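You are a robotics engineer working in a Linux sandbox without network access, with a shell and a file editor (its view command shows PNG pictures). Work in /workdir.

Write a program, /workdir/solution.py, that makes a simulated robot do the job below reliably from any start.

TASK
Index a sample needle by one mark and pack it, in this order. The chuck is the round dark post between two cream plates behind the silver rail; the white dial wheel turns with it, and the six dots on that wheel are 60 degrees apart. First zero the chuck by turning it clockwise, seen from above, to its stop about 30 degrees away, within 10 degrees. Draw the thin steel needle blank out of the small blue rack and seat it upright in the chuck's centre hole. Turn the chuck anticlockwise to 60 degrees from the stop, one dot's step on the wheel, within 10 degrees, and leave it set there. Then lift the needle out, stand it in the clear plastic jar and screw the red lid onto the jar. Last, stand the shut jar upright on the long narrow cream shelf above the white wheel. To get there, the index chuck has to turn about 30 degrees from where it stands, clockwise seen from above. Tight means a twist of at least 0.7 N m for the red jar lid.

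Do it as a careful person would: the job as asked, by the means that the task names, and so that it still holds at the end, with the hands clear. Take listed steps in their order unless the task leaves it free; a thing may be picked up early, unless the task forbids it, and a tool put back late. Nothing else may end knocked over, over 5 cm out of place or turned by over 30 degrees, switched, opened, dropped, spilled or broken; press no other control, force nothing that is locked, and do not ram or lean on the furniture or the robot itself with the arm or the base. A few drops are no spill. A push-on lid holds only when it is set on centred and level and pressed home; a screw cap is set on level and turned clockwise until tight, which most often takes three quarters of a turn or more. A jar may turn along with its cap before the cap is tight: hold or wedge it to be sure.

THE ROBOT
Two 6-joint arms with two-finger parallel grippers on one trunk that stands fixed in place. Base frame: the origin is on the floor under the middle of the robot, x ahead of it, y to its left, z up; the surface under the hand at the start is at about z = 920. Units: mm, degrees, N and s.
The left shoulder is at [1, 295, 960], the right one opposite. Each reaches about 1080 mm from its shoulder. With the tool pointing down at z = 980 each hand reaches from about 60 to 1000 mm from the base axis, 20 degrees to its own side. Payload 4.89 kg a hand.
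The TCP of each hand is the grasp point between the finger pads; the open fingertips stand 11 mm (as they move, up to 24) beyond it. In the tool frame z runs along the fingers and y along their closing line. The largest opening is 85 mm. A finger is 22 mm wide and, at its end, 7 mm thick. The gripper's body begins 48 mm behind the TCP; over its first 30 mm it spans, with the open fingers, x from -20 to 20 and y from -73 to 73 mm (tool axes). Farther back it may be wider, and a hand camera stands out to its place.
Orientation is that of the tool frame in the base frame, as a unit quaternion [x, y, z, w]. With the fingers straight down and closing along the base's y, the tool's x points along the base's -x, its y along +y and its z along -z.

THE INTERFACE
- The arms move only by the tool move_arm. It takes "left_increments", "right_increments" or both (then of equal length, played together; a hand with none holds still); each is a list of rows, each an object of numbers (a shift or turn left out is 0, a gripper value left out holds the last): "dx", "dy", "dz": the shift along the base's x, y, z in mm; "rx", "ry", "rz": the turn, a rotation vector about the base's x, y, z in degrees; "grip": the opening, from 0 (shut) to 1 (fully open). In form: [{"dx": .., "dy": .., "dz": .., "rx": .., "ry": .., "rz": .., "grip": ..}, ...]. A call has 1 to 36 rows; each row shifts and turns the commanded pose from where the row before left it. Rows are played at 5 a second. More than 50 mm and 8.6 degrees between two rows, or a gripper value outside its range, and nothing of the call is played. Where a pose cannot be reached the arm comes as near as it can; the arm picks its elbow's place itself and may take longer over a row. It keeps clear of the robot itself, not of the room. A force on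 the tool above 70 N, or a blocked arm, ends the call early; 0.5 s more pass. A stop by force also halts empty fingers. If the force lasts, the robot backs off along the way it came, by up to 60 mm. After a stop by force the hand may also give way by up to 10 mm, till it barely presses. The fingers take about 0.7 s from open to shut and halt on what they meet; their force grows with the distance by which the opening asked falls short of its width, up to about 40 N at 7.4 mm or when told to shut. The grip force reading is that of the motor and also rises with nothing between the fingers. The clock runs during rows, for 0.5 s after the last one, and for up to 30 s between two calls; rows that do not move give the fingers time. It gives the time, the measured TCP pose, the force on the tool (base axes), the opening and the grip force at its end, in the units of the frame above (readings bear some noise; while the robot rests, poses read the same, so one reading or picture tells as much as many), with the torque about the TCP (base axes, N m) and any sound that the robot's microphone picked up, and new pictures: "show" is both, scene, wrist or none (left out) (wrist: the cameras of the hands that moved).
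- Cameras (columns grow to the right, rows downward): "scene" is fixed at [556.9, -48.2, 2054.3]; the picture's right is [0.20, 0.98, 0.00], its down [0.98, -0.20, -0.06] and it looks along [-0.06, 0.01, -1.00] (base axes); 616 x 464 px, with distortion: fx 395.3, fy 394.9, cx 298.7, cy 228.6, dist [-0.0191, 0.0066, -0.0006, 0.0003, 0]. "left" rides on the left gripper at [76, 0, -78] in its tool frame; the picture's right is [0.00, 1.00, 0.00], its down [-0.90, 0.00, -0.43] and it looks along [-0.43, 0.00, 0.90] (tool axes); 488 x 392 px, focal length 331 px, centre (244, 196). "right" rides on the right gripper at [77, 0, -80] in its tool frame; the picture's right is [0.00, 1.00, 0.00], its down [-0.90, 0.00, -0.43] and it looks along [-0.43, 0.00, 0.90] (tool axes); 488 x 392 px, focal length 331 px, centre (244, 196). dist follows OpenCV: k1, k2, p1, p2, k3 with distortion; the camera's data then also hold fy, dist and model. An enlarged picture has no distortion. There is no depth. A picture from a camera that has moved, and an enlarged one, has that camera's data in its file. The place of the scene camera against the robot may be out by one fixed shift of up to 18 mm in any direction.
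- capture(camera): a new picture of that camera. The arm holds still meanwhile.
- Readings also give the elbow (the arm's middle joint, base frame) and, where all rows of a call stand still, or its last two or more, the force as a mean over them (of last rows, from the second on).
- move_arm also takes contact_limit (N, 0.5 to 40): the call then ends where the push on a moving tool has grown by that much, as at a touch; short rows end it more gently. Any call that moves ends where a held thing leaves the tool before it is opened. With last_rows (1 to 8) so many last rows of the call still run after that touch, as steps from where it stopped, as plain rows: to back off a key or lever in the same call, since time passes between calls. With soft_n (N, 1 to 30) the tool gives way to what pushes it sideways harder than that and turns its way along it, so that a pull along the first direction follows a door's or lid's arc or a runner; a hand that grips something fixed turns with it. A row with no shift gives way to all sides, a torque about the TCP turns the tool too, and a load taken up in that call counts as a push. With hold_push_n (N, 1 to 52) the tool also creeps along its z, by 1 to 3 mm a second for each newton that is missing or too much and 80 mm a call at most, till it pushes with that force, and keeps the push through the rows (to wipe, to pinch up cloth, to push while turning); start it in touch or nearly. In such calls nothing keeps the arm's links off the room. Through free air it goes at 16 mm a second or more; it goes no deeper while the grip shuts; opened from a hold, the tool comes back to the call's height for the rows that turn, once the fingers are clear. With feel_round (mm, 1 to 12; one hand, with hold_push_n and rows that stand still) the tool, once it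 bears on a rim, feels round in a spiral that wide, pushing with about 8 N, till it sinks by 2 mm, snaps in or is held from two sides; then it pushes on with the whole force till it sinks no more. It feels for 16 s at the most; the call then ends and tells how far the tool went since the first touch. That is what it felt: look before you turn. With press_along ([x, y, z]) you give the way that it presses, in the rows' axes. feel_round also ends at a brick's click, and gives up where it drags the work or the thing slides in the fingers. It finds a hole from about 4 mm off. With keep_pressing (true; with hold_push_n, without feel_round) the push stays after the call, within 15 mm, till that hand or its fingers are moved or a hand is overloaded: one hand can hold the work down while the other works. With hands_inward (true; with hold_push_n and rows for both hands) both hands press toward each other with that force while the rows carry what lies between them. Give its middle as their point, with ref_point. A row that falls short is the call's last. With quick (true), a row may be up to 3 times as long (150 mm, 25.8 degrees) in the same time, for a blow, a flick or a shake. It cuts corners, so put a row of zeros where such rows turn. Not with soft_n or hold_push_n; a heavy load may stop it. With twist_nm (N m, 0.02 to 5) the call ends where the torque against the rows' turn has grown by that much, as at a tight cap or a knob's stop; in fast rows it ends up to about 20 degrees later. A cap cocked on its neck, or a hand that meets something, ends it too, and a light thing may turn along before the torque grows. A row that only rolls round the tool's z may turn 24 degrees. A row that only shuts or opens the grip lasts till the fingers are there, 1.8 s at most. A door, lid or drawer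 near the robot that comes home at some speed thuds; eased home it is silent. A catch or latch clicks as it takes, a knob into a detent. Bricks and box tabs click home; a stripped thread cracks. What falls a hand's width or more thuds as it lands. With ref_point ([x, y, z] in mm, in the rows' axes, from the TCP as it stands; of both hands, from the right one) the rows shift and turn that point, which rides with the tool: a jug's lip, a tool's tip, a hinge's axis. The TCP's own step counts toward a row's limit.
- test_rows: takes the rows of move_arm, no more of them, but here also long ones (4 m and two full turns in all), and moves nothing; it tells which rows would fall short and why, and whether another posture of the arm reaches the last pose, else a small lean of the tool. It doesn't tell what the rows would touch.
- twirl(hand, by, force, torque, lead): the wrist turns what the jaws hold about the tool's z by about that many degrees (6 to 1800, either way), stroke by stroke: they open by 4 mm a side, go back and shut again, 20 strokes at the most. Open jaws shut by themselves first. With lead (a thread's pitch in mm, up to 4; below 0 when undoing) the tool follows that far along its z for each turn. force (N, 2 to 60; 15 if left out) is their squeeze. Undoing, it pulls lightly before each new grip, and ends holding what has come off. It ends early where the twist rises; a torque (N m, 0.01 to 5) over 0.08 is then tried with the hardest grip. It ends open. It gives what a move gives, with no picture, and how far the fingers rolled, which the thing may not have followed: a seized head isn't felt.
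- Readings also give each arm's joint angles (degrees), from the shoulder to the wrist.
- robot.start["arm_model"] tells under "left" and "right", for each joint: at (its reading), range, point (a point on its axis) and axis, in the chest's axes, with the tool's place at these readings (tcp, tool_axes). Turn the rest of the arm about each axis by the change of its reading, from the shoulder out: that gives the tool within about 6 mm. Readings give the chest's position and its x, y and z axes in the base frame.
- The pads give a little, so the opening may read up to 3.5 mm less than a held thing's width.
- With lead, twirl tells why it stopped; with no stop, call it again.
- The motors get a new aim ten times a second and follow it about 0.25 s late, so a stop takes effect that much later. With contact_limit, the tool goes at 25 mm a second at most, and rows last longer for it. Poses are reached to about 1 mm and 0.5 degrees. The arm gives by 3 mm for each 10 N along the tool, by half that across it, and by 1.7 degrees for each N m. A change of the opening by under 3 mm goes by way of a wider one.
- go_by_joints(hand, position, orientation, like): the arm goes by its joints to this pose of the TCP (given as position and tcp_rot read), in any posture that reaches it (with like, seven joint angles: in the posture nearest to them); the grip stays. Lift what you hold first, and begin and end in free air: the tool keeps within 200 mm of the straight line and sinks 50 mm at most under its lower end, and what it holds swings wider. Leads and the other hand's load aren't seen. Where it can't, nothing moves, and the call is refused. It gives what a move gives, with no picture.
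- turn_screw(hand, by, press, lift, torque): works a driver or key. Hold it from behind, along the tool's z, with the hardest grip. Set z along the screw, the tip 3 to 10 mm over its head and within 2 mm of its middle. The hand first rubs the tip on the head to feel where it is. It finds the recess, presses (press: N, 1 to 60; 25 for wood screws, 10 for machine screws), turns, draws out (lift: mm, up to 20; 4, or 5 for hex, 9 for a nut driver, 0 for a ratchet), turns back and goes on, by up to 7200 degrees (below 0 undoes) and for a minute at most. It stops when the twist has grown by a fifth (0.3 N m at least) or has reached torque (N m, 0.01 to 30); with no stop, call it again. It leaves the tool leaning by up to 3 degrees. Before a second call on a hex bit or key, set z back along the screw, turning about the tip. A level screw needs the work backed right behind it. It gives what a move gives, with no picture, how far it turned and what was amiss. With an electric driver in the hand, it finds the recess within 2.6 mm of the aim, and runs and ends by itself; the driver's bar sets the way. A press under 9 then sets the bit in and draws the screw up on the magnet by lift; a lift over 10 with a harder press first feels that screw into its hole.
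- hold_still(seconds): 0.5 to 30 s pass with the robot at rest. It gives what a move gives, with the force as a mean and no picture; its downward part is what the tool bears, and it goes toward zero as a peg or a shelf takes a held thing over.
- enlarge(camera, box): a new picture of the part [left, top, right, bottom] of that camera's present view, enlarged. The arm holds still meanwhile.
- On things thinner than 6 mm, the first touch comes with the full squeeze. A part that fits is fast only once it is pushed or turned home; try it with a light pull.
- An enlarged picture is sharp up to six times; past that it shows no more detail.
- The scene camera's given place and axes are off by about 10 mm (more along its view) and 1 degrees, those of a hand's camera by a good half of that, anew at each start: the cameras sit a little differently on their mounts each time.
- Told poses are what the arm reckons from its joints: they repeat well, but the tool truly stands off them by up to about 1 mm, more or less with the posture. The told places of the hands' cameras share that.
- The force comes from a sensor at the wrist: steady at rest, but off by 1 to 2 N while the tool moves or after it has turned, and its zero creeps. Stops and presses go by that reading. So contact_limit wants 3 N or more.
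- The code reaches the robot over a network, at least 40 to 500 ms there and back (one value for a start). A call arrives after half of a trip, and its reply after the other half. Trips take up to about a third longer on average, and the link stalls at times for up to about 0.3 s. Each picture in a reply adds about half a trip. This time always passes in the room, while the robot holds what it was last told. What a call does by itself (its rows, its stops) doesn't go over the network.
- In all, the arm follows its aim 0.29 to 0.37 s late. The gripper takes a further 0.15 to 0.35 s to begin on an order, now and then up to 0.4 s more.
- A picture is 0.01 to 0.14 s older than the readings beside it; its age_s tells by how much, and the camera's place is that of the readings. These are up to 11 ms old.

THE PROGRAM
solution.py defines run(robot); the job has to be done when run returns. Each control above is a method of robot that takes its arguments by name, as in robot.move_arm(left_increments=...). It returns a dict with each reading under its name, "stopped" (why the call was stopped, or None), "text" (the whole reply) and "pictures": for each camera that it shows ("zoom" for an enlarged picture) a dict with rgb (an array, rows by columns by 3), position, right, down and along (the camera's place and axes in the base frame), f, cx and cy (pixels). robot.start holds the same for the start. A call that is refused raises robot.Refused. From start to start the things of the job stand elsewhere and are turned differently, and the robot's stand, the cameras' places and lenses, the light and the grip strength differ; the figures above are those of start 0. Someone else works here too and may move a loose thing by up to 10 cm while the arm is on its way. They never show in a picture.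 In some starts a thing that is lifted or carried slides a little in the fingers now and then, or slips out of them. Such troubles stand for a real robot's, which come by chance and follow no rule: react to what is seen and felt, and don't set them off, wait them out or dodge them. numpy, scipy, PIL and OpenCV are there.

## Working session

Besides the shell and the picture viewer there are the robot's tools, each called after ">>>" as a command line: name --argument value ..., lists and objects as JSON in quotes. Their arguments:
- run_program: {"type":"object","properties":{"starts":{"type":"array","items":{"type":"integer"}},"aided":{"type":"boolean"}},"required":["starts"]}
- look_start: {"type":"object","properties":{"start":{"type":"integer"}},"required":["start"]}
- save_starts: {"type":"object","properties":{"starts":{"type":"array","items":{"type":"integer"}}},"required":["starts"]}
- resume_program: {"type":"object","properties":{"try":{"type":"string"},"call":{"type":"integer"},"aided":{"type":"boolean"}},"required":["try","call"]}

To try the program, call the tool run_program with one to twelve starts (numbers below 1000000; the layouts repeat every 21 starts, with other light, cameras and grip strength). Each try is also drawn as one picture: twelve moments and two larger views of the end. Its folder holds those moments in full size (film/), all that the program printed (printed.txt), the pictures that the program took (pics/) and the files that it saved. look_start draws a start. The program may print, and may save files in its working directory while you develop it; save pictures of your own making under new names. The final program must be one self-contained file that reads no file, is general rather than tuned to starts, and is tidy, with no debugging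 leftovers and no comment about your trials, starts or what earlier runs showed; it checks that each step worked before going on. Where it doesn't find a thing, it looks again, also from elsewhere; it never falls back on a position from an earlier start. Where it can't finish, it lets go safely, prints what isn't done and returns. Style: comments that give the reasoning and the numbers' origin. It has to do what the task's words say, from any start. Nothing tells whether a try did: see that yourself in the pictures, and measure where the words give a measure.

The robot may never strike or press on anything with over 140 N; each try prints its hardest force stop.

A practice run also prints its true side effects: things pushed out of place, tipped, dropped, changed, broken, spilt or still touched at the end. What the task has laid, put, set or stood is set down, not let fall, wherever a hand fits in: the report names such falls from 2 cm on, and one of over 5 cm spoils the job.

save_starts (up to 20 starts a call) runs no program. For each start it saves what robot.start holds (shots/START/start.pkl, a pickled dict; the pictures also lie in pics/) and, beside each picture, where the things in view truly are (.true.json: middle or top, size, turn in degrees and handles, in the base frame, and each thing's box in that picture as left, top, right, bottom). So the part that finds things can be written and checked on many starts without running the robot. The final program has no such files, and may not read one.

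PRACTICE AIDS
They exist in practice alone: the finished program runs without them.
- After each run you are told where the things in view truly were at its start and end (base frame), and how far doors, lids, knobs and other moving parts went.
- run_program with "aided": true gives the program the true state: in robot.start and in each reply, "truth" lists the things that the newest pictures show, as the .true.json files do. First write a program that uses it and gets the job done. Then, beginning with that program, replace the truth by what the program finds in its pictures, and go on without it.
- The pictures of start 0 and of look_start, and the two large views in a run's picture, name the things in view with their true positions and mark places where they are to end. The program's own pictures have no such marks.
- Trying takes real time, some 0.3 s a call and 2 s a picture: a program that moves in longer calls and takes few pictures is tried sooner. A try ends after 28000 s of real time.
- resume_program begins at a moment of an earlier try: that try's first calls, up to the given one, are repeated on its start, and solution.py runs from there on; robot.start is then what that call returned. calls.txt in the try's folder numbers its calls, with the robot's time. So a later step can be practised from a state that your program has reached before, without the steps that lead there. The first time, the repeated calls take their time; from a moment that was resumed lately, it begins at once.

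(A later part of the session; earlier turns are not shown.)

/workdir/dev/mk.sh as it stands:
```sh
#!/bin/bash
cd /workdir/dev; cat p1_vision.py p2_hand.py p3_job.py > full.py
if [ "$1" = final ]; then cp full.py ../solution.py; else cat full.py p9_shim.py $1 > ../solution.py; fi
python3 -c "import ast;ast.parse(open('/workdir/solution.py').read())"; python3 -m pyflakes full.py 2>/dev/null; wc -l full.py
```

```bash
cd /workdir/dev && ./mk.sh final && cat /workdir/solution.py | head -720
```

```text
1410 full.py
"""Index a sample needle by one mark and pack it.

The right hand does the work, because only it reaches over the chuck with its fingers straight down.
The left hand holds the jar while the lid is screwed on. Every thing is measured from close by just
before it is gripped, since it may have been moved, and every step is checked by sight or by feel.

Units are mm, degrees, N and N m, in the base frame unless a comment says otherwise.
"""
from contextlib import suppress

import cv2
import numpy as np
from scipy.ndimage import gaussian_filter1d, maximum_filter
from scipy.optimize import least_squares
from scipy.spatial.transform import Rotation

# Sizes of the things, measured in the hand cameras' pictures and by touch.
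BENCH = 920.0                      # height of the bench, from the robot's description
CHUCK_TOP, CHUCK_RADIUS = BENCH + 119.0, 29.3
BORE_RADIUS, BORE_DEPTH = 2.75, 40.0
SCREW_CIRCLE, SCREW_RADIUS = 18.0, 5.0     # three screws on the chuck's top show how it is turned
PLATE_TOP, PLATE_OFFSET = BENCH + 126.0, 57.0
RAIL_TOP = BENCH + 45.0
CHAIN_FRONT, BENCH_FRONT = 72.0, 330.0     # the bench is free between these distances from the rail's middle
BENCH_SIDE = 280.0                 # and so far along the rail to each side of the chuck
SHELF_TOP = BENCH + 158.0          # the shelf is 400 by 80
NEEDLE_LENGTH, NEEDLE_RADIUS = 120.0, 1.5
RACK_SIZE = np.array([100.0, 40.0, 45.0])
RACK_HOLES, RACK_DEPTH = (-36.0, -12.0, 12.0, 36.0), 39.0
JAR_RADIUS, JAR_HEIGHT, JAR_FLOOR = 30.0, 148.0, 4.0
RING_RADIUS, RING_THICKNESS, RING_HEIGHT = 25.5, 2.0, 131.5     # the red ring round the jar's neck
LID_RADIUS, LID_THICKNESS = 25.5, 15.0
LID_HEIGHT = 144.0                 # middle of the tight lid over the jar's foot

TIGHT = 0.7                        # the twist that the task asks for
TRIES = 8                          # for each step

NEEDLE_CLARITY = 0.16              # trace_needle gives a needle 0.3 or more, and bare surfaces under 0.1
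NEEDLE_DARKNESS = 0.5              # darkest_line_in gives a needle about 1, and an empty jar 0.4 at most
SCREW_CLARITY = 0.08               # read_screws gives the true screws about 0.2 or more

# The robot, from its description, and the places that it works from.
LEFT_SHOULDER, RIGHT_SHOULDER = np.array([0.0, 295.0, 960.0]), np.array([0.0, -295.0, 960.0])
FULL_OPENING, CHUCK_OPENING, LID_OPENING, NEEDLE_OPENING = 85.0, 68.0, 72.0, 24.0
MOST_ROWS = 36
WRIST = 242.0                      # how far the wrist's middle joint lies behind the TCP
FINGERTIP = 24.0                   # how far the shut fingertips stand beyond the TCP
DEEP_HOLD, TOP_HOLD = 28.0, 14.0   # length of needle between the pads; the deep jar allows only the lesser
LID_HOLD, JAR_HOLD, SHELVING_HOLD = 25.0, 96.0, 110.0      # heights of the TCP over the gripped thing's foot
TRAVEL = BENCH + 310.0             # at this height of the TCP a held needle clears the jar by 32 mm
HANDOVER = np.array([440.0, -45.0, BENCH + 250.0])     # both hands reach this, and are clear of the jar there
LEFT_ASIDE = -45.0                 # shoulder angle at which the left arm is off the bench
MACHINE_LOOKOUTS = ((590.0, -50.0, 1280.0), (640.0, -80.0, 1300.0), (520.0, 0.0, 1280.0), (520.0, -150.0, 1300.0))
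BENCH_LOOKOUTS = ((370.0, 0.0, 1310.0), (370.0, -180.0, 1310.0), (370.0, 170.0, 1310.0), (450.0, -60.0, 1270.0))

X, Y, Z = np.eye(3)


class Trouble(Exception):
    """A step did not go as it should."""


# ---------------------------------------------------------------- geometry

def unit(vector):
    return vector / np.linalg.norm(vector)


def turn(axis, degrees):
    return Rotation.from_rotvec(np.asarray(axis) * degrees, degrees=True).as_matrix()


def swing(start, end):
    """The smallest rotation that takes one direction to another."""
    return Rotation.align_vectors([unit(end)], [unit(start)])[0].as_matrix()


def angle_of(rotation):
    return np.degrees(Rotation.from_matrix(rotation).magnitude())


def heading(degrees):
    """Level unit vector(s), anticlockwise from the base's x."""
    angle = np.radians(degrees)
    return np.stack([np.cos(angle), np.sin(angle), np.zeros_like(angle)], axis=-1)


def bearing(vector):
    return np.degrees(np.arctan2(vector[1], vector[0]))


def wrap(degrees, period=360.0):
    return (degrees + period / 2) % period - period / 2


def handy(yaw):
    """Of a line's two bearings, the one that keeps the right wrist near the middle of its range."""
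    return wrap(yaw - 15, 180) + 15


def at_height(point, z):
    return np.array([point[0], point[1], z])


def apart(a, b):
    """Distance seen from above."""
    return np.hypot(a[0] - b[0], a[1] - b[1])


def tool(yaw=0.0, lean=0.0, roll=0.0):
    """Tool axes: fingers down, then leaned to point toward `yaw`. With no roll the camera trails."""
    return turn(Z, yaw) @ turn(Y, -lean) @ np.diag([-1.0, 1.0, -1.0]) @ turn(Z, roll)


def sideways_tool(point):
    """Axes of the left hand as it reaches for a point from the side: nearly level, camera on top."""
    return tool(bearing(point - LEFT_SHOULDER) - 8, 83, 180)


def level_grid(middle, reach, step, yaw=0.0):
    """A square of points in a level plane; the first index runs along `yaw`, the second to its left."""
    span = np.arange(-reach, reach + step / 2, step)
    return middle + span[:, None, None] * heading(yaw) + span[None, :, None] * heading(yaw + 90.0)


# ---------------------------------------------------------------- pictures

class View:
    """A hand camera's picture. `mount` corrects the told camera: a shift and a turn in its own axes."""

    def __init__(self, picture, mount=(0.0,) * 6):
        told = np.column_stack([picture[name] for name in ("right", "down", "along")])
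        self.picture = picture
        self.origin = picture["position"] + told @ mount[:3]
        self.axes = told @ turn(mount[3:], 1.0)
        self.focal, self.centre = picture["f"], np.array([picture["cx"], picture["cy"]])

    def project(self, points):
        local = (points - self.origin) @ self.axes
        return self.centre + self.focal * local[..., :2] / np.maximum(local[..., 2:], 1e-3)

    def on_level(self, pixel, z):
        """The point at height z that a pixel shows."""
        ray = self.axes @ np.append((pixel - self.centre) / self.focal, 1.0)
        return self.origin + ray * (z - self.origin[2]) / ray[2]

    def pixel_size(self, point):
        return np.linalg.norm(point - self.origin) / self.focal

    def sample(self, image, points, outside=0.0):
        """The image's values at a two-way array of points. Pixel middles lie at half numbers."""
        pixels = np.clip(self.project(points) - 0.5, -9, 9999).astype(np.float32)
        return cv2.remap(image, pixels, None, cv2.INTER_LINEAR, borderValue=outside)

    def colours(self):
        return cv2.split(cv2.GaussianBlur(np.asarray(self.picture["rgb"], np.float32), (0, 0), 0.7))

    def shade(self):
        """Log brightness, so that contrasts don't depend on the light; the 12 tames grain in the dark."""
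        return np.log(sum(self.colours()) / 3 + 12)

    def paleness(self):
        """0 for the dark bench, which fills most of any picture, and 1 for the brightest things."""
        grey = sum(self.colours()) / 3
        dark, bright = np.percentile(grey, [40, 96])
        return np.clip((grey - dark) / max(bright - dark, 30), 0, 1).astype(np.float32)

    def redness(self):
        red, green, blue = self.colours()
        return np.clip((red - np.maximum(green, blue)) / (red + 30) / 0.3, 0, 1)

    def blueness(self):
        red, green, blue = self.colours()
        return (blue - (2 * red + green) / 3) / (blue + 30)


def band_mean(image, step, inner, outer):
    """For each cell of a plan, the mean between two radii round it."""
    size = int(outer / step) + 1
    radius = np.hypot(*np.mgrid[-size:size + 1, -size:size + 1]) * step
    kernel = ((radius >= inner) & (radius <= outer)).astype(np.float32)
    return cv2.filter2D(image, -1, kernel / kernel.sum())


def patch_mean(image, step, offset, size):
    """For each cell of a plan, the mean over a rectangle that lies `offset` from it."""
    blurred = cv2.blur(image, tuple(int(side / step) | 1 for side in size[::-1]))
    return np.roll(blurred, [-round(part / step) for part in offset], (0, 1))


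def peak(score):
    return np.unravel_index(np.argmax(score), score.shape)


def peaks(score, spacing, count):
    cells = np.argwhere(score == maximum_filter(score, spacing))
    return [tuple(cell) for cell in cells[np.argsort(-score[tuple(cells.T)])[:count]]]


def falling_edge(view, image, middle, inner, outer):
    """On 72 spokes from `middle`: where the image falls most steeply, and by how much."""
    radii = np.linspace(inner, outer, 61)
    spokes = middle + heading(np.arange(0.0, 360, 5))[:, None] * radii[:, None]
    fall = -gaussian_filter1d(view.sample(image, spokes, np.nan), 2.0, axis=1, order=1, mode="nearest")
    fall = np.nan_to_num(fall)
    return spokes[np.arange(72), fall.argmax(axis=1)], fall.max(axis=1)


def find_shelf(view):
    """Middle of the shelf's top and the machine's yaw: a pale 400 by 80 strip with dark round it."""
    pale, step, best = view.paleness(), 2.0, (0.45, None)
    for yaw in np.arange(-20.0, 20.5, 1.0):
        grid = level_grid(view.on_level(view.centre, SHELF_TOP), 420, step, yaw)
        plan = view.sample(pale, grid)
        # The far edge is sharp. The near one runs into the shelf's front face, so that band lies farther off.
        score = (0.6 * patch_mean(plan, step, (0, 0), (76, 390)) + 0.4 * patch_mean(plan, step, (34, 0), (10, 390))
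                 - 0.5 * patch_mean(plan, step, (46, 0), (10, 390)) - 0.3 * patch_mean(plan, step, (-74, 0), (10, 390))
                 - 0.1 * sum(patch_mean(plan, step, (0, end), (70, 12)) for end in (-212, 212)))
        if score.max() > best[0]:
            best = score.max(), (grid[peak(score)], yaw)
    return best[1]


def find_plate_pairs(view, yaw):
    """Likely places of the chuck, best first: between two pale bars 70 long that end side by side."""
    step = 2.0
    grid = level_grid(view.on_level(view.centre, PLATE_TOP), 400, step, yaw)
    plan = view.sample(view.paleness(), grid)
    bars = [patch_mean(plan, step, (0, side * PLATE_OFFSET), (66, 10))
            - 0.4 * patch_mean(plan, step, (46, side * PLATE_OFFSET), (14, 10))
            - 0.4 * patch_mean(plan, step, (0, side * (PLATE_OFFSET + 36)), (66, 10))
            - 0.3 * patch_mean(plan, step, (-45, 0), (14, 40)) for side in (-1, 1)]
    return [at_height(grid[cell], CHUCK_TOP) for cell in peaks(np.minimum(*bars), 31, 3)]


def find_rail(view, chuck, yaw):
    """Middle of the silver rail in front of the chuck."""
    line = at_height(chuck, RAIL_TOP) - np.arange(70.0, 160.0)[:, None] * heading(yaw)
    across = np.arange(-30.0, 31.0, 5.0)[:, None] * heading(yaw + 90)
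    pale = view.sample(view.paleness(), line[:, None] + across).mean(axis=1)
    return line[np.argmax(np.convolve(pale, np.hanning(70), "same"))]


def read_screws(view, bore):
    """The screws' bearing from the bore (it repeats every 120), and how well the weakest stands out."""
    bearings, spokes, shade = np.arange(360.0), heading(np.arange(0.0, 360, 15)), view.shade()
    heads = (bore + SCREW_CIRCLE * heading(bearings))[:, None]
    inside, outside, beyond = (view.sample(shade, heads + spokes * (SCREW_RADIUS + gap), np.nan)
                               for gap in (-0.8, 0.8, 2.4))
    # A head has an edge all round it and plain metal beyond; the root keeps one glint from counting much.
    edge = np.nan_to_num(np.sqrt(abs(inside - outside)) - np.sqrt(abs(outside - beyond))).mean(axis=1)
    edge = gaussian_filter1d(edge, 2.0, mode="wrap").reshape(3, 120)
    best = edge.sum(axis=0).argmax()
    return float(best), edge[:, best].min()


def find_bore(view, near, reach):
    """The chuck's hole: a black spot with three screws round it."""
    step, shade = 0.4, view.shade()
    grid = level_grid(near, reach + 6, step)
    plan = view.sample(shade, grid, float(np.median(shade)))
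    spot = band_mean(plan, step, BORE_RADIUS + 0.8, BORE_RADIUS + 2.4) - band_mean(plan, step, 0, BORE_RADIUS - 0.5)
    best = (SCREW_CLARITY, None)
    for cell in peaks(spot, 15, 12):
        rim, _ = falling_edge(view, -shade, grid[cell], 1.2, 4.4)
        fit = least_squares(lambda p: np.hypot(*(rim[:, :2] - p[:2]).T) - p[2], [*grid[cell][:2], BORE_RADIUS],
                            loss="cauchy", f_scale=0.15)
        if abs(fit.x[2] - BORE_RADIUS) > 0.7 or np.median(abs(fit.fun)) > 0.25:
            continue
        # Until the camera is calibrated, the chuck may seem some 10 mm nearer or farther than it is.
        bore = at_height(fit.x, near[2])
        clarity = max(read_screws(view, view.on_level(view.project(bore), near[2] + rise))[1] for rise in (-8, 0, 8))
        if clarity > best[0]:
            best = clarity, bore
    return best[1]


def fit_mount(sights):
    """The camera's true seat on the hand, and the bore, from (picture, pixel of the bore) pairs.

    Each term is divided by its expected error: the mount's as the robot's description gives it,
    1 mm for the chuck's height and 0.3 mm for the told pose of the hand.
    """
    def misfit(guess):
        mount, bore = guess[:6], guess[6:]
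        terms = [mount[:3] / 4.0, mount[3:] / 0.4, [bore[2] - CHUCK_TOP]]
        for picture, pixel in sights:
            view = View(picture, mount)
            terms.append((view.project(bore) - pixel) * view.pixel_size(bore) / 0.3)
        return np.concatenate(terms)

    picture, pixel = sights[-1]
    fit = least_squares(misfit, np.append(np.zeros(6), View(picture).on_level(pixel, CHUCK_TOP)))
    return fit.x[:6], fit.x[6:], 0.3 * abs(fit.fun[7:]).max()


def find_red_round(view, near, reach, radius, thickness, hollow):
    """Middle of a level red disc or ring whose middle is at the height of `near`."""
    step, red = 1.0, view.redness()
    grid = level_grid(near, reach + radius + 12, step)
    plan = view.sample(red, grid)
    if hollow:
        score = band_mean(plan, step, radius - 3, radius) - np.maximum(
            band_mean(plan, step, radius - 9, radius - 5), band_mean(plan, step, radius + 2, radius + 6))
    else:
        score = band_mean(plan, step, 0, radius) - band_mean(plan, step, radius + 3, radius + 10)
    for cell in peaks(score, 21, 3):
        if score[cell] < (0.2 if hollow else 0.45):
            break
        # Seen at a slant, the side adds to the outline.
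        slant = (apart(view.origin, grid[cell]) + radius) / (view.origin[2] - near[2])
        rim, fall = falling_edge(view, red, grid[cell], radius - 5, radius + 4 + thickness * max(slant, 0.5))
        rim = rim[fall > 0.2 * np.percentile(fall, 80)]

        def misfit(guess):
            # The outline is that of the upper or the lower edge, each as the camera sees it on this level.
            gaps = []
            for rise in (-thickness / 2, thickness / 2):
< truncated lines 320-433 >
..._axis = jar + height * Z - view.origin
        return np.linalg.norm(rays * to_axis[2] / rays[..., 2:] - to_axis, axis=2)

    wall = (from_axis(RING_HEIGHT) < RING_RADIUS - 4.5) & (from_axis(0) > JAR_RADIUS - 3)
    plan = view.sample(view.shade(), view.origin + rays)
    # The label is dimmed to the wall's shade, or its letters would count.
    darker = cv2.morphologyEx(np.minimum(plan, np.median(plan[wall])), cv2.MORPH_BLACKHAT, np.ones((15, 15)))
    return np.sort(darker[wall])[-40]


def find_bright_rods(view, near, reach):
    """(x, y, yaw) of the thin bright lines that could be a lying needle, the likeliest first."""
    shade = view.shade()
    grid = level_grid(at_height(near, BENCH + NEEDLE_RADIUS), reach + NEEDLE_LENGTH / 2, 1.0)
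    ridges = cv2.morphologyEx(view.sample(shade, grid, 9.0), cv2.MORPH_TOPHAT, np.ones((7, 7))) > 0.3
    pieces = cv2.HoughLinesP(ridges.astype(np.uint8), 1, np.radians(0.5), 40, minLineLength=45, maxLineGap=5)
    along, offsets, rods = np.arange(-170.0, 171.0), np.arange(-5.0, 5.1, 0.5), []
    for column, row, last_column, last_row in [] if pieces is None else pieces.reshape(-1, 4):
        start, end = grid[row, column], grid[last_row, last_column]
        for _ in range(3):
            # Follow the piece as far as it outshines both of its sides, and centre it on that stretch.
            line = (start + end) / 2 + along[:, None] * unit(end - start)
            across = np.cross(Z, unit(end - start))
            strip = view.sample(shade, line[:, None] + offsets[:, None] * across, np.nan)
            shine = np.maximum(np.nan_to_num(strip - strip[:, [0, -1]].max(axis=1, keepdims=True)), 0)
            gain = np.cumsum(np.minimum(shine[:, 7:14].max(axis=1), 0.6) - 0.25)
            first, last = gain[:170].argmin(), 171 + gain[171:].argmax()
            weights = shine[first:last + 1].sum(axis=1) + 1e-3
            drift = np.polyfit(along[first:last + 1], shine[first:last + 1] @ offsets / weights, 1, w=weights)
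            start, end = (line[place] + np.polyval(drift, along[place]) * across for place in (first, last))
        # Part of it may be hidden, and a raised end makes it seem longer or shorter.
        if 0.6 < (last - first) / NEEDLE_LENGTH < 1.2 and gain[last] - gain[first] > 0.2 * (last - first):
            rods.append((gain[last] - gain[first], np.array([*(start + end)[:2] / 2, wrap(bearing(end - start), 180)])))
    return [rod for _, rod in sorted(rods, key=lambda entry: -entry[0])]


# ---------------------------------------------------------------- the hands

class Link:
    """The robot and its newest readings."""

    def __init__(self, robot):
        self.robot, self.readings = robot, robot.start
        self.hands = Hand(self, "left"), Hand(self, "right")

    def call(self, control, **arguments):
        try:
            reply = getattr(self.robot, control)(**arguments)
        except self.robot.Refused as refusal:
            raise Trouble(f"the robot refused {control}: {refusal}") from None
        if "left_position" in reply:
            self.readings = reply
        return reply


def steps(shift, rotation, pace):
    """Equal rows for a shift and a turn, of at most `pace` mm and 7.5 degrees."""
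    spin = Rotation.from_matrix(rotation).as_rotvec(degrees=True)
    count = int(max(np.linalg.norm(shift) / pace, np.linalg.norm(spin) / 7.5)) + 1
    return [np.append(shift, spin) / count] * count


class Hand:
    def __init__(self, link, side):
        self.link, self.side = link, side
        self.mount = np.zeros(6)
        self.load = None           # width of the thing that the hand carries
        self.picked_at = None      # the pose at which it was picked up
        self.has_dropped = False
        picture = link.robot.start["pictures"][side]
        self.camera = dict(picture, position=self.to_tool(picture["position"]),
                           **{name: picture[name] @ self.axes for name in ("right", "down", "along")})

    def read(self, name):
        return np.array(self.link.readings[f"{self.side}_{name}"], float)

    @property
    def position(self):
        return self.read("position")

    @property
    def axes(self):
        return Rotation.from_quat(self.read("tcp_rot")).as_matrix()

    def to_tool(self, point):
        return (point - self.position) @ self.axes

    def to_base(self, point):
        return self.position + self.axes @ point

    def play(self, rows, opening=None, **options):
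        """Play rows of shift and turn, then one at rest for the arm's lag. True if they were stopped."""
        rows = [dict(zip(("dx", "dy", "dz", "rx", "ry", "rz"), map(float, row))) for row in [*rows, [0]]]
        if opening is not None:
            rows[0]["grip"] = opening / FULL_OPENING
        for first in range(0, len(rows), MOST_ROWS):
            reply = self.link.call("move_arm", **{f"{self.side}_increments": rows[first:first + MOST_ROWS]}, **options)
            for hand in self.link.hands:
                hand.check_load()
            if reply["stopped"] is not None:
                return True
        return False

    def check_load(self):
        if self.load is not None and self.read("opening") < 0.6 * self.load:
            self.has_dropped = True
            self.release(self.read("opening") + 7)      # meanwhile the thing comes to rest
            raise Trouble(f"what the {self.side} hand held has slipped out")

    def go(self, position, axes=None, pace=35.0, draw=None, **options):
        """Move straight to a pose and make sure of being there. `draw` is a slow shift that comes first."""
        axes = self.axes if axes is None else axes
        # The nearer the wrist comes to the shoulder, the farther the elbow swings out.
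        # At 280 mm the right one can touch the control panel that hangs beside it.
        if self.side == "right" and apart(position - WRIST * axes[:, 2], RIGHT_SHOULDER) < 292:
            raise Trouble(f"the right elbow has no room with the hand at {position.round()}")
        rows, start = ([], self.position) if draw is None else (steps(draw, np.eye(3), 10.0), self.position + draw)
        # An arm that set out bent by a push arrives off by as much. If nothing bears on it, it gets a second move.
        for _ in range(2):
            if self.play(rows + steps(position - start, axes @ self.axes.T, pace), **options):
                raise Trouble(f"the {self.side} hand met something on its way")
            if np.linalg.norm(position - self.position) < 5 and angle_of(axes @ self.axes.T) < 3:
                return
            if np.linalg.norm(self.read("wrist_force")) > 12:
                break
            rows, start = [], self.position
        raise Trouble(f"the {self.side} hand can't reach {position.round()}")

    def settle(self, point, target):
        """Bring a point of the tool frame plumb over a target. The joints stick within about 0.4 mm."""
        for _ in range(4):
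            if apart(self.to_base(point), target) > 0.5:
                self.play([0.8 * at_height(target - self.to_base(point), 0) - 2.5 * Z])

    def feel(self, shift, pace=2.0, force=4.0):
        """Move until something is touched; True if so. At 2 mm a row the arm's lag adds 10 N at most."""
        return self.play(steps(shift, np.eye(3), pace), contact_limit=force)

    def twist(self, degrees, pace, **options):
        """Turn about the vertical, by `pace` degrees a row. True if that was stopped."""
        count = int(abs(degrees) / pace) + 1
        return self.play([[0, 0, 0, 0, 0, degrees / count]] * count, **options)

    def rise(self, height=TRAVEL):
        """Go straight up, and let the fingers point down."""
        if self.position[2] < height - 3:
            self.go(at_height(self.position, height), swing(self.axes[:, 2], -Z) @ self.axes)

    def back_off(self, distance):
        self.go(self.to_base(-distance * Z), pace=20.0)

    def spans(self, width):
        """Whether the fingers are shut on a thing so wide. The pads give by up to 3.5 mm."""
        return max(width - 5.0, 1.2) < self.read("opening") < width + 2.5

    def grip(self, width, name):
        self.play([[0], [0]], opening=0.0)
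        if not self.spans(width):
            self.release(min(width + 14, FULL_OPENING))
            raise Trouble(f"the {self.side} hand missed the {name}")

    def pick(self, width, name):
        self.grip(width, name)
        self.load, self.picked_at = width, (self.position, self.axes)

    def release(self, opening):
        self.load = None
        self.play([[0], [0]], opening=opening)

    def loosen(self):
        """Let go of whatever the fingers are shut on, with little spread."""
        if self.load is not None or (self.read("grip_force") > 10 and self.read("opening") > 1):
            self.release(min(self.read("opening") + 9, FULL_OPENING))

    def look(self):
        return View(self.link.call("capture", camera=self.side)["pictures"][self.side], self.mount)

    def close_up(self, point, size):
        """An enlarged picture, about `size` mm high, round a point."""
        view = View(dict(self.camera, position=self.to_base(self.camera["position"]),
                         **{name: self.axes @ self.camera[name] for name in ("right", "down", "along")}), self.mount)
        half = view.centre * min(size / view.pixel_size(point) / 2 / view.centre[1], 1.0)
        middle = np.clip(view.project(point), half, 2 * view.centre - half)
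        box = [int(round(edge)) for edge in (*(middle - half), *(middle + half))]
        return View(self.link.call("enlarge", camera=self.side, box=box)["pictures"]["zoom"], self.mount)

    def pose_at(self, joints):
        """The tool's pose at these joint angles, by the arm's model."""
        start = self.link.robot.start
        model = start["arm_model"][self.side]
        position, axes = np.array(model["tcp"]), np.transpose(model["tool_axes"])
        for angle, at, point, axis in reversed(list(zip(joints, model["at"], model["point"], model["axis"]))):
            bend = turn(axis, angle - at)
            position, axes = point + bend @ (position - point), bend @ axes
        chest = np.transpose(start["chest axes"])
        return start["chest position"] + chest @ position, chest @ axes

    def take_posture(self, joints):
        """Move all joints evenly to these angles, so that the whole arm's way is known beforehand."""
        now = self.read("joint angles")
        poses = [self.pose_at(between) for between in np.linspace(now, joints, int(abs(joints - now).max() / 4.5) + 2)]
        rows = [np.append(there - here, Rotation.from_matrix(after @ before.T).as_rotvec(degrees=True))
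                for (here, before), (there, after) in zip(poses, poses[1:])]
        if self.play(rows) or abs(self.read("joint angles") - joints).max() > 15:
            raise Trouble(f"the {self.side} arm did not come to its posture")


# ---------------------------------------------------------------- the job

class Job:
    def __init__(self, robot):
        self.left, self.right = Link(robot).hands
        self.chuck = self.shelf = self.rail = self.machine_yaw = None
        self.screws_at_start = self.screws_at_stop = None
        self.seen = {}             # for each finder, where it last found its thing
        self.righting = False      # True while a fallen thing is in the hands the wrong way up
        self.lid_turn = 0.0        # how far the lid has been turned on the jar
        self.pinch = self.tip = None     # two points on the held needle's axis, in the tool frame

    # ---- the left arm's rest

    def swing_left(self, shoulder):
        """Fold the left arm, with the hand level 380 mm from the shoulder, and turn it to this angle."""
        self.left.take_posture((shoulder, -46, 0, 118, -12, -90, 0))

    def park_left(self):
        """Take the left hand off what it holds and swing the arm off the bench."""
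        left = self.left
        if left.load is not None or left.read("grip_force") > 10:
            left.release(FULL_OPENING)
            left.back_off(70)
        if left.position[2] < HANDOVER[2] - 10:
            left.go(at_height(left.position, HANDOVER[2]))
        if left.position[2] < HANDOVER[2] + 50:
            self.swing_left(-bearing(left.position - LEFT_SHOULDER))
        if left.read("joint angles")[0] > LEFT_ASIDE + 10:
            self.swing_left(LEFT_ASIDE)

    # ---- looking

    def find_machine(self):
        """Find shelf, chuck and rail. The bore, seen from several sides, also calibrates the camera."""
        hand = self.right
        for stand in MACHINE_LOOKOUTS:
            hand.go(np.array(stand), tool(0, 28), opening=FULL_OPENING)
            overview = hand.look()
            shelf = find_shelf(overview)
            if shelf is None:
                continue
            for near in find_plate_pairs(overview, shelf[1]):
                view = hand.close_up(near, 110)
                bore = find_bore(view, near, 35)
                if bore is not None:
                    self.calibrate(view, bore, shelf[1])
                    overview = View(overview.picture, hand.mount)
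                    self.shelf, self.machine_yaw = find_shelf(overview) or shelf
                    self.rail = find_rail(hand.look(), self.chuck, self.machine_yaw)
                    return
        raise Trouble("the chuck and the shelf are not to be seen")

    def calibrate(self, view, bore, machine_yaw):
        hand = self.right
        sights = [(view.picture, view.project(bore))]
        # The hand keeps to the chuck's left, away from the tall stack of pallets on its right.
        # The bore shows in all parts of the picture, or a shift along the view could not be told.
        for yaw, lean, offset in ((35, 0, (0, 30, 170)), (0, 0, (10, 85, 105)), (0, 25, (20, 8, 95)),
                                  (-60, 30, (-35, 60, 115)), (-90, 0, (-80, 10, 95)), (-90, 0, (55, 10, 110)),
                                  (0, 0, (0, 8, 110))):
            hand.go(bore + turn(Z, machine_yaw) @ offset, tool(machine_yaw + yaw, lean), opening=CHUCK_OPENING)
            view = hand.close_up(bore, 80)
            found = find_bore(view, bore, 25)
            if found is not None:
                sights.append((view.picture, view.project(found)))
                hand.mount, bore, _ = fit_mount(sights)
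        if len(sights) < 6 or fit_mount(sights)[2] > 1.5:
            hand.mount = np.zeros(6)
            raise Trouble("the views of the chuck don't agree")
        self.chuck = bore

    def search(self, finder, name):
        """Look over the bench from high up, from one place after another."""
        self.right.rise()
        for stand in BENCH_LOOKOUTS:
            self.right.go(np.array(stand), tool())
            found = finder(self.right.look(), stand + 40 * X, 330)
            if found is not None:
                self.seen[finder] = found
                return found
        raise Trouble(f"the {name} is not to be seen")
```

```bash
sed -n 720,1080p /workdir/solution.py
```

```text
        raise Trouble(f"the {name} is not to be seen")

    def hover_over(self, finder, name, aside=0 * Y):
        """Follow a loose thing at travelling height until it is seen right under the hand."""
        self.right.rise()
        near = self.seen.pop(finder, None)
        for _ in range(5):
            if near is None:
                near = self.search(finder, name)
            self.right.go(at_height(near, TRAVEL) + aside, tool())
            found = finder(self.right.look(), near, 140)
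            if found is not None and apart(found, near) < 12:
                self.seen[finder] = found
                return found
            near = found
        raise Trouble(f"the {name} is not where it was seen")

    def can_find(self, finder):
        try:
            self.hover_over(finder, "thing")
        except Trouble:
            return False
        return True

    def confirm(self, finder, name, height, play=5.0):
        """Measure a thing again from where the hand is now; it must not have moved."""
        near = self.seen[finder]
        found = finder(self.right.close_up(at_height(near, height), 90), near, 15)
        if found is None or apart(found, near) > play:
            raise Trouble(f"the {name} has moved")
        self.seen[finder] = found
        return found

    # ---- room on the bench

    def before_rail(self, point):
        return (self.rail - at_height(point, 0)) @ heading(self.machine_yaw)

    def gap_to_low_things(self, point):
        """How far a point is beside or above the cable chain in front of the rail, the rack and the lid."""
        height = point[2] - BENCH
        gaps = [max(self.before_rail(point) - CHAIN_FRONT, point[2] - RAIL_TOP)]
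        if find_rack in self.seen:
            rack = self.seen[find_rack]
            outside = np.maximum(abs(turn(Z, -rack[2]) @ (point - rack)) - RACK_SIZE / 2, 0)
            gaps.append(max(np.hypot(*outside[:2]), height - RACK_SIZE[2]))
        if find_lid in self.seen:
            gaps.append(max(apart(point, self.seen[find_lid]) - LID_RADIUS, height - LID_THICKNESS))
        return min(gaps)

    def elbow_room(self, position, axes, opening):
        """How far the hand, come straight down to a pose, stays from the things round it; 10 is plenty."""
        # The hand counts as balls in its tool frame: fingertips, their links, knuckles, body and camera.
        balls = [([0, side * y, z], radius) for side in (-1, 1)
                 for y, z, radius in ((opening / 2 + 2, 14, 8), (opening / 2 + 17, -15, 14), (55, -55, 20))]
        balls += [([x, 0, -95], 20) for x in (-40, 45, 85)]
        jar, gaps = self.seen[find_open_jar], [10.0]
        for middle, radius in balls:
            point = position + axes @ middle
            gaps.append(min(self.gap_to_low_things(point), apart(point, jar) - JAR_RADIUS) - radius)
        return min(gaps)

    def make_room(self, thing, radius):
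        """Shift the open jar, if need be, so that the right hand fits round a thing and the left reaches the jar."""
        def gaps(spot):
            return np.array([apart(spot, thing) - radius, self.gap_to_low_things(spot)]) - JAR_RADIUS

        def suits(spot, margin):
            # The hand stands out 50 mm beyond the lid, and neither arm can fold close enough
            # to grip the jar from the side near its own shoulder.
            room = [*gaps(spot), apart(spot, LEFT_SHOULDER), apart(spot, RIGHT_SHOULDER)]
            return np.all(room > np.array([58, 0, 460, 370]) + margin)

        def open_way(spot):
            return all(np.all(gaps(point) > np.minimum(gaps(jar) - 1, 8)) for point in np.linspace(jar, spot, 20))

        jar = self.seen[find_open_jar]
        if suits(jar, 0):
            return
        spots = [spot for spot in sorted(level_grid(jar, 350, 10).reshape(-1, 3), key=lambda spot: apart(spot, jar))
                 if self.before_rail(spot) < BENCH_FRONT - 2 * JAR_RADIUS
                 and abs((spot - self.rail) @ heading(self.machine_yaw + 90)) < BENCH_SIDE and suits(spot, 12)]
        if not spots:
            raise Trouble("there is no room to work on the jar")
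        # The jar skims the bench where it can, and goes over the low things where it must.
        spot = next(filter(open_way, spots), spots[0])
        lift = 6 if open_way(spot) else RACK_SIZE[2] + 12
        hand = self.right
        jar = self.hover_over(find_open_jar, "jar")
        hand.go(jar + (JAR_HEIGHT + 50) * Z, opening=FULL_OPENING)
        jar = self.confirm(find_open_jar, "jar", BENCH + RING_HEIGHT)
        hand.go(jar + (JAR_HEIGHT - 38) * Z, pace=12.0, contact_limit=8)
        hand.pick(2 * JAR_RADIUS, "jar")
        hand.go(at_height(spot, hand.position[2] + lift), pace=10.0, draw=lift * Z)
        hand.feel(-(lift + 12) * Z)
        hand.release(FULL_OPENING)
        self.seen[find_open_jar] = spot
        self.hover_over(find_open_jar, "jar")

    # ---- the chuck

    def chuck_pose(self, yaw, back):
        """The fingertips on the chuck's top 9 mm, or `back` from there.

        Leaning by 32 degrees takes the palm off the seated needle. The fingers close along the gap
        between the plates, which leaves them room for yaws from -98 to -60.
        """
        axes = tool(self.machine_yaw + yaw, 32)
        return at_height(self.chuck, CHUCK_TOP - 10) - axes @ [4, 0, 20 + back], axes

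    def read_chuck(self, yaw):
        """The bearing of the chuck's screws, seen from where a stroke at this yaw sets out."""
        self.right.go(self.chuck + 135 * Z, tool(self.machine_yaw + yaw), pace=25.0, opening=CHUCK_OPENING)
        view = self.right.close_up(self.chuck, 70)
        middles = level_grid(self.chuck, 1.2, 0.6).reshape(-1, 3)
        screws, clarity = max((read_screws(view, middle) for middle in middles), key=lambda reading: reading[1])
        if clarity < SCREW_CLARITY:
            raise Trouble("the screws on the chuck can't be read")
        return screws

    def stroke(self, yaw, degrees):
        """Grip the chuck, turn it and let go. True if it came against a stop."""
        hand = self.right
        hand.go(*self.chuck_pose(yaw, 25), pace=20.0)
        hand.go(*self.chuck_pose(yaw, 0), pace=4.0, contact_limit=6)
        hand.grip(2 * CHUCK_RADIUS, "chuck")
        # The chuck runs free at 0.1 N m.
        stopped = hand.twist(degrees, 2.0, ref_point=(self.chuck - hand.position).tolist(), twist_nm=0.5)
        hand.release(CHUCK_OPENING)
        hand.back_off(25)
        return stopped

    def zero_chuck(self):
        before = self.read_chuck(-60)
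        if self.screws_at_start is None:
            self.screws_at_start = before
        for _ in range(3):
            stopped = self.stroke(-60, -38)
            after = self.read_chuck(-90)
            # It is at the stop if it was halted where the stop should be, or if it will go no farther.
            if stopped and (abs(wrap(after - self.screws_at_start + 30, 120)) < 4 or abs(wrap(after - before, 120)) < 3):
                self.screws_at_stop = after
                return
            before = after
        raise Trouble("the chuck did not come to its stop")

    def index_chuck(self):
        """Turn by 60 degrees, in strokes of about 30, reading the screws after each."""
        for _ in range(6):
            missing = 20 - wrap(self.read_chuck(-94) - self.screws_at_stop - 40, 120)
            if abs(missing) <= 3:
                return
            self.stroke(-94 if missing > 0 else -62, missing / np.ceil(abs(missing) / 34))
        raise Trouble("the chuck does not come to its mark")

    # ---- the needle

    def sight_needle(self, holes, yaws):
        """The hole that the needle stands in and its upward direction, from two views at right angles."""
        middle = np.mean(holes, axis=0)
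        planes, clarities = [], []
        for yaw in yaws:
            self.right.go(middle + 145 * Z, tool(yaw), opening=NEEDLE_OPENING)
            view = self.right.close_up(middle + 45 * Z, 70 + apart(holes[0], holes[-1]) * 0.8)
            traces = [trace_needle(view, hole + 4 * Z, hole + 68 * Z, 4.0, 10.0) for hole in holes]
            planes.append([(low, unit(np.cross(high - low, low - view.origin))) for low, high, _ in traces])
            clarities.append([clarity for _, _, clarity in traces])
        best = np.min(clarities, axis=0).argmax()
        if np.min(clarities, axis=0)[best] < NEEDLE_CLARITY:
            return None
        (first, first_normal), (second, second_normal) = planes[0][best], planes[1][best]
        mouth = np.linalg.solve([first_normal, second_normal, Z],
                                [first @ first_normal, second @ second_normal, middle[2]])
        way = unit(np.cross(first_normal, second_normal))
        return mouth, way * np.sign(way[2])

    def needle_in_rack(self):
        rack = self.hover_over(find_rack, "rack")
        holes = [at_height(rack, BENCH + RACK_SIZE[2]) + along * heading(rack[2]) for along in RACK_HOLES]
        # Seen slantwise across the row, the needle lines up with its own hole only.
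        # The grip is made at the second yaw, the one at which the fingers spread past the jar.
        jar = self.seen[find_open_jar]
        to_jar = jar - min(holes, key=lambda hole: apart(hole, jar))
        yaws = sorted([wrap(rack[2], 90) - 45, wrap(rack[2], 90) + 45], key=lambda yaw: abs(heading(yaw) @ to_jar))
        return self.sight_needle(holes, yaws)

    def needle_in_chuck(self):
        if apart(self.right.position, self.chuck) > 20:
            self.right.rise()
            self.right.go(at_height(self.chuck, TRAVEL), tool(self.machine_yaw))
        return self.sight_needle([at_height(self.chuck, CHUCK_TOP)], [self.machine_yaw - 95, self.machine_yaw - 15])

    def needle_is_in_jar(self):
        """The wall hides a needle that leans toward the camera, so the hand looks in from up to three sides."""
        jar = self.hover_over(find_open_jar, "jar")
        for yaw in (-90, 20, 130):
            self.right.go(jar + (JAR_HEIGHT + 70) * Z + 15 * heading(yaw), tool(yaw))
            if darkest_line_in(self.right.close_up(jar + RING_HEIGHT * Z, 65), jar) > NEEDLE_DARKNESS:
                return True
        return False

    def pinch_needle(self, top, way, hold):
        """Come down over the standing needle's top and pinch it."""
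        hand = self.right
        hand.go(top + (FINGERTIP - hold) * way, pace=4.0, contact_limit=4)
        hand.pick(2 * NEEDLE_RADIUS, "needle")
        # The pads centre the needle on their closing line, the tool's y.
        self.pinch, self.tip = (hand.to_tool(top - down * way) * [1, 0, 1] for down in (hold / 2, NEEDLE_LENGTH))

    def draw_needle(self, mouth, way, depth, hold, to):
        """Draw the needle out of a hole along its own line, and take it to travelling height over `to`."""
        hand = self.right
        top = mouth + (NEEDLE_LENGTH - depth) * way
        hand.go(top + (FINGERTIP + 6) * way, swing(hand.axes[:, 2], -way) @ hand.axes, pace=15.0)
        view = hand.close_up(mouth + 45 * way, 55)
        if trace_needle(view, mouth + 4 * way, mouth + 68 * way, 3.0, 3.0)[2] < NEEDLE_CLARITY:
            raise Trouble("the needle has moved")
        self.pinch_needle(top, way, hold)
        hand.go(at_height(to, TRAVEL), draw=(depth + 20) * way)

    def sight_tip(self):
        """The camera's place and its line of sight to the held needle's end, in the tool frame."""
        hand = self.right
        hand.rise()
        # From this height the camera sees the end in front of a spot 60 mm beyond it.
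        hand.go(at_height(self.rail, TRAVEL) - 60 * heading(self.machine_yaw), tool(self.machine_yaw))
        view = hand.close_up(hand.to_base(self.tip - 15 * Z), 65)
        pixel = find_tip(view, hand.to_base(self.pinch), hand.to_base(self.tip))
        if pixel is None:
            raise Trouble("the needle is not to be seen in the hand")
        # What shows is the end's rim on the camera's side, one radius off the axis.
        sight = (view.on_level(pixel, BENCH) - view.origin) @ hand.axes
        return hand.to_tool(view.origin) - NEEDLE_RADIUS * X, sight / sight[2]

    def aim_needle(self, point):
        """The pose at which the held needle hangs plumb with its end at a point."""
        axes = tool(self.machine_yaw)
        axes = swing(axes @ (self.tip - self.pinch), -Z) @ axes
        return point - axes @ self.tip, axes

    def push_needle_in(self, offset):
        """Lower the held needle at the bore, plus an offset. True if it has come down on the bore's floor."""
        hand = self.right
        eye, sight = self.sight_tip()
        self.tip = eye + sight * (self.tip[2] - eye[2])
        bore = at_height(self.chuck, CHUCK_TOP)
        hand.go(*self.aim_needle(bore + 20 * Z))
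        # The bore leaves 1 mm all round. Measured by the same camera as the needle's end, their errors cancel.
        found = find_bore(hand.close_up(bore, 60), bore, 4)
        hand.settle(self.tip, (bore if found is None else found) + offset)
        if not hand.feel((CHUCK_TOP - BORE_DEPTH - 30 - hand.to_base(self.tip)[2]) * Z, pace=2.5):
            raise Trouble("the needle does not meet the chuck")
        sunk = CHUCK_TOP - hand.to_base(self.tip)[2]
        # If it has landed beside the bore, that touch tells where the end lies on the line of sight.
        self.tip = self.tip - sight * sunk
        return sunk > BORE_DEPTH - 14

    def seat_needle(self):
        hand = self.right
        if hand.load is None:
            self.search(find_open_jar, "jar")
            needle = self.needle_in_rack()
            if needle is not None:
                self.draw_needle(*needle, RACK_DEPTH, DEEP_HOLD, to=needle[0])
            elif hand.has_dropped and self.needle_in_chuck() is not None:
                return
            else:
                self.rescue_needle(DEEP_HOLD)
        if not any(map(self.push_needle_in, [0 * X] * 3 + list(0.8 * heading(np.arange(0.0, 360, 60))))):
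            raise Trouble("the needle does not go into the chuck")
        hand.release(NEEDLE_OPENING)
        hand.go(hand.position + 45 * Z, pace=15.0)
        if self.needle_in_chuck() is None:
            raise Trouble("the needle is not to be seen in the chuck")

    def stand_needle_in_jar(self):
        hand, rim = self.right, BENCH + JAR_HEIGHT
        if hand.load is None:
            needle = self.needle_in_chuck()
            if needle is not None:
                self.draw_needle(*needle, BORE_DEPTH, TOP_HOLD, to=self.rail - 130 * heading(self.machine_yaw))
            elif self.needle_is_in_jar():
                return
            else:
                self.rescue_needle(TOP_HOLD)
        # The hand looks from beside the jar, where the needle doesn't hide the ring.
        jar = self.hover_over(find_open_jar, "jar", aside=-55 * Y)
        hand.go(at_height(jar, TRAVEL - 10))
        hand.go(at_height(jar, rim + FINGERTIP + 20), pace=25.0)
        jar = self.confirm(find_open_jar, "jar", BENCH + RING_HEIGHT)
        # The fingers fit 27 mm down the neck with room to open by 5 mm. The needle then has 11 mm to go.
        if hand.feel(at_height(jar, rim + FINGERTIP - 27) - hand.position, pace=4.0):
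            if hand.to_base(self.tip)[2] > BENCH + JAR_FLOOR + 15:
                raise Trouble("the needle does not go down into the jar")
            hand.go(hand.position + 1.5 * Z)
        hand.release(2 * NEEDLE_RADIUS + 5.0)
        # Off the needle the fingers shut again, so that they can't wedge in the neck and lift the jar.
        hand.go(hand.position + 8 * Z, pace=3.0)
        hand.release(0.0)
        hand.go(at_height(jar, rim + 70), pace=8.0)
        if hand.spans(2 * NEEDLE_RADIUS):
            hand.load = 2 * NEEDLE_RADIUS
            raise Trouble("the needle has stayed in the fingers")
        if not self.needle_is_in_jar():
            raise Trouble("the needle is not to be seen in the jar")

    # ---- the jar and its lid

    def take_lid(self):
        hand = self.right
        self.hover_over(find_open_jar, "jar")
        self.make_room(self.hover_over(find_lid, "lid"), LID_RADIUS)
        lid = self.seen.pop(find_lid)      # it is no obstacle to its own picking
        yaw = max(sorted(range(-105, 151, 15), key=abs),
                  key=lambda yaw: self.elbow_room(lid + LID_HOLD * Z, tool(yaw), LID_OPENING))
        self.seen[find_lid] = lid
        hand.go(at_height(lid, TRAVEL - 60), tool(yaw), opening=LID_OPENING)
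        hand.go(self.confirm(find_lid, "lid", BENCH) + 65 * Z, pace=12.0, contact_limit=8)
        upside_down = hand.has_dropped and self.lid_is_hollow()
        hand.go(self.confirm(find_lid, "lid", BENCH) + LID_HOLD * Z, pace=5.0, contact_limit=8)
        hand.pick(2 * LID_RADIUS, "lid")
        if upside_down:
            self.right_lid()

    def hold_jar(self):
        """The left hand takes the jar by its body, while the right one watches from the other side."""
        right, left = self.right, self.left
        self.park_left()
        jar = self.hover_over(find_open_jar, "jar", aside=20 * X - 70 * Y)
        right.go(at_height(right.position, TRAVEL - 60))
        # At JAR_HOLD the hand's underside clears the rack, and 10 mm short of the jar's axis
        # its camera clears the other hand's fingers.
        axes = sideways_tool(jar)
        self.swing_left(-bearing(jar - LEFT_SHOULDER))
        left.go(jar + 240 * Z - 90 * axes[:, 2], axes, opening=FULL_OPENING)
        for short in (70, 10):
            jar = self.confirm(find_open_jar, "jar", BENCH + RING_HEIGHT)
            left.go(jar + JAR_HOLD * Z - short * axes[:, 2], pace=12.0, contact_limit=8)
        left.grip(2 * JAR_RADIUS, "jar")

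    def wind_wrist(self, angle):
        """Roll the right hand until its last joint stands at this angle; it has 175 degrees each way."""
        self.right.twist(self.right.read("joint angles")[6] - angle, 8.0)

    def find_lid_on_rim(self):
        near = self.seen[find_open_jar] + (JAR_HEIGHT + LID_THICKNESS / 2) * Z
        return find_red_round(self.right.look(), near, 35, LID_RADIUS, LID_THICKNESS, False)

    def retake_lid_from_rim(self):
        """Pick the lid up again if it has slipped out onto the jar that the left hand holds."""
        hand, jar = self.right, self.seen[find_open_jar]
        hand.go(jar + (JAR_HEIGHT + 75) * Z, opening=LID_OPENING)
        lid = self.find_lid_on_rim()
        if lid is not None:
            hand.go(at_height(lid, BENCH + JAR_HEIGHT + LID_HOLD - 2), pace=5.0, contact_limit=8)
            hand.pick(2 * LID_RADIUS, "lid")

    def set_lid_on(self):
        hand, rim = self.right, BENCH + JAR_HEIGHT
        if hand.load is None and self.left.spans(2 * JAR_RADIUS):
            self.retake_lid_from_rim()
```

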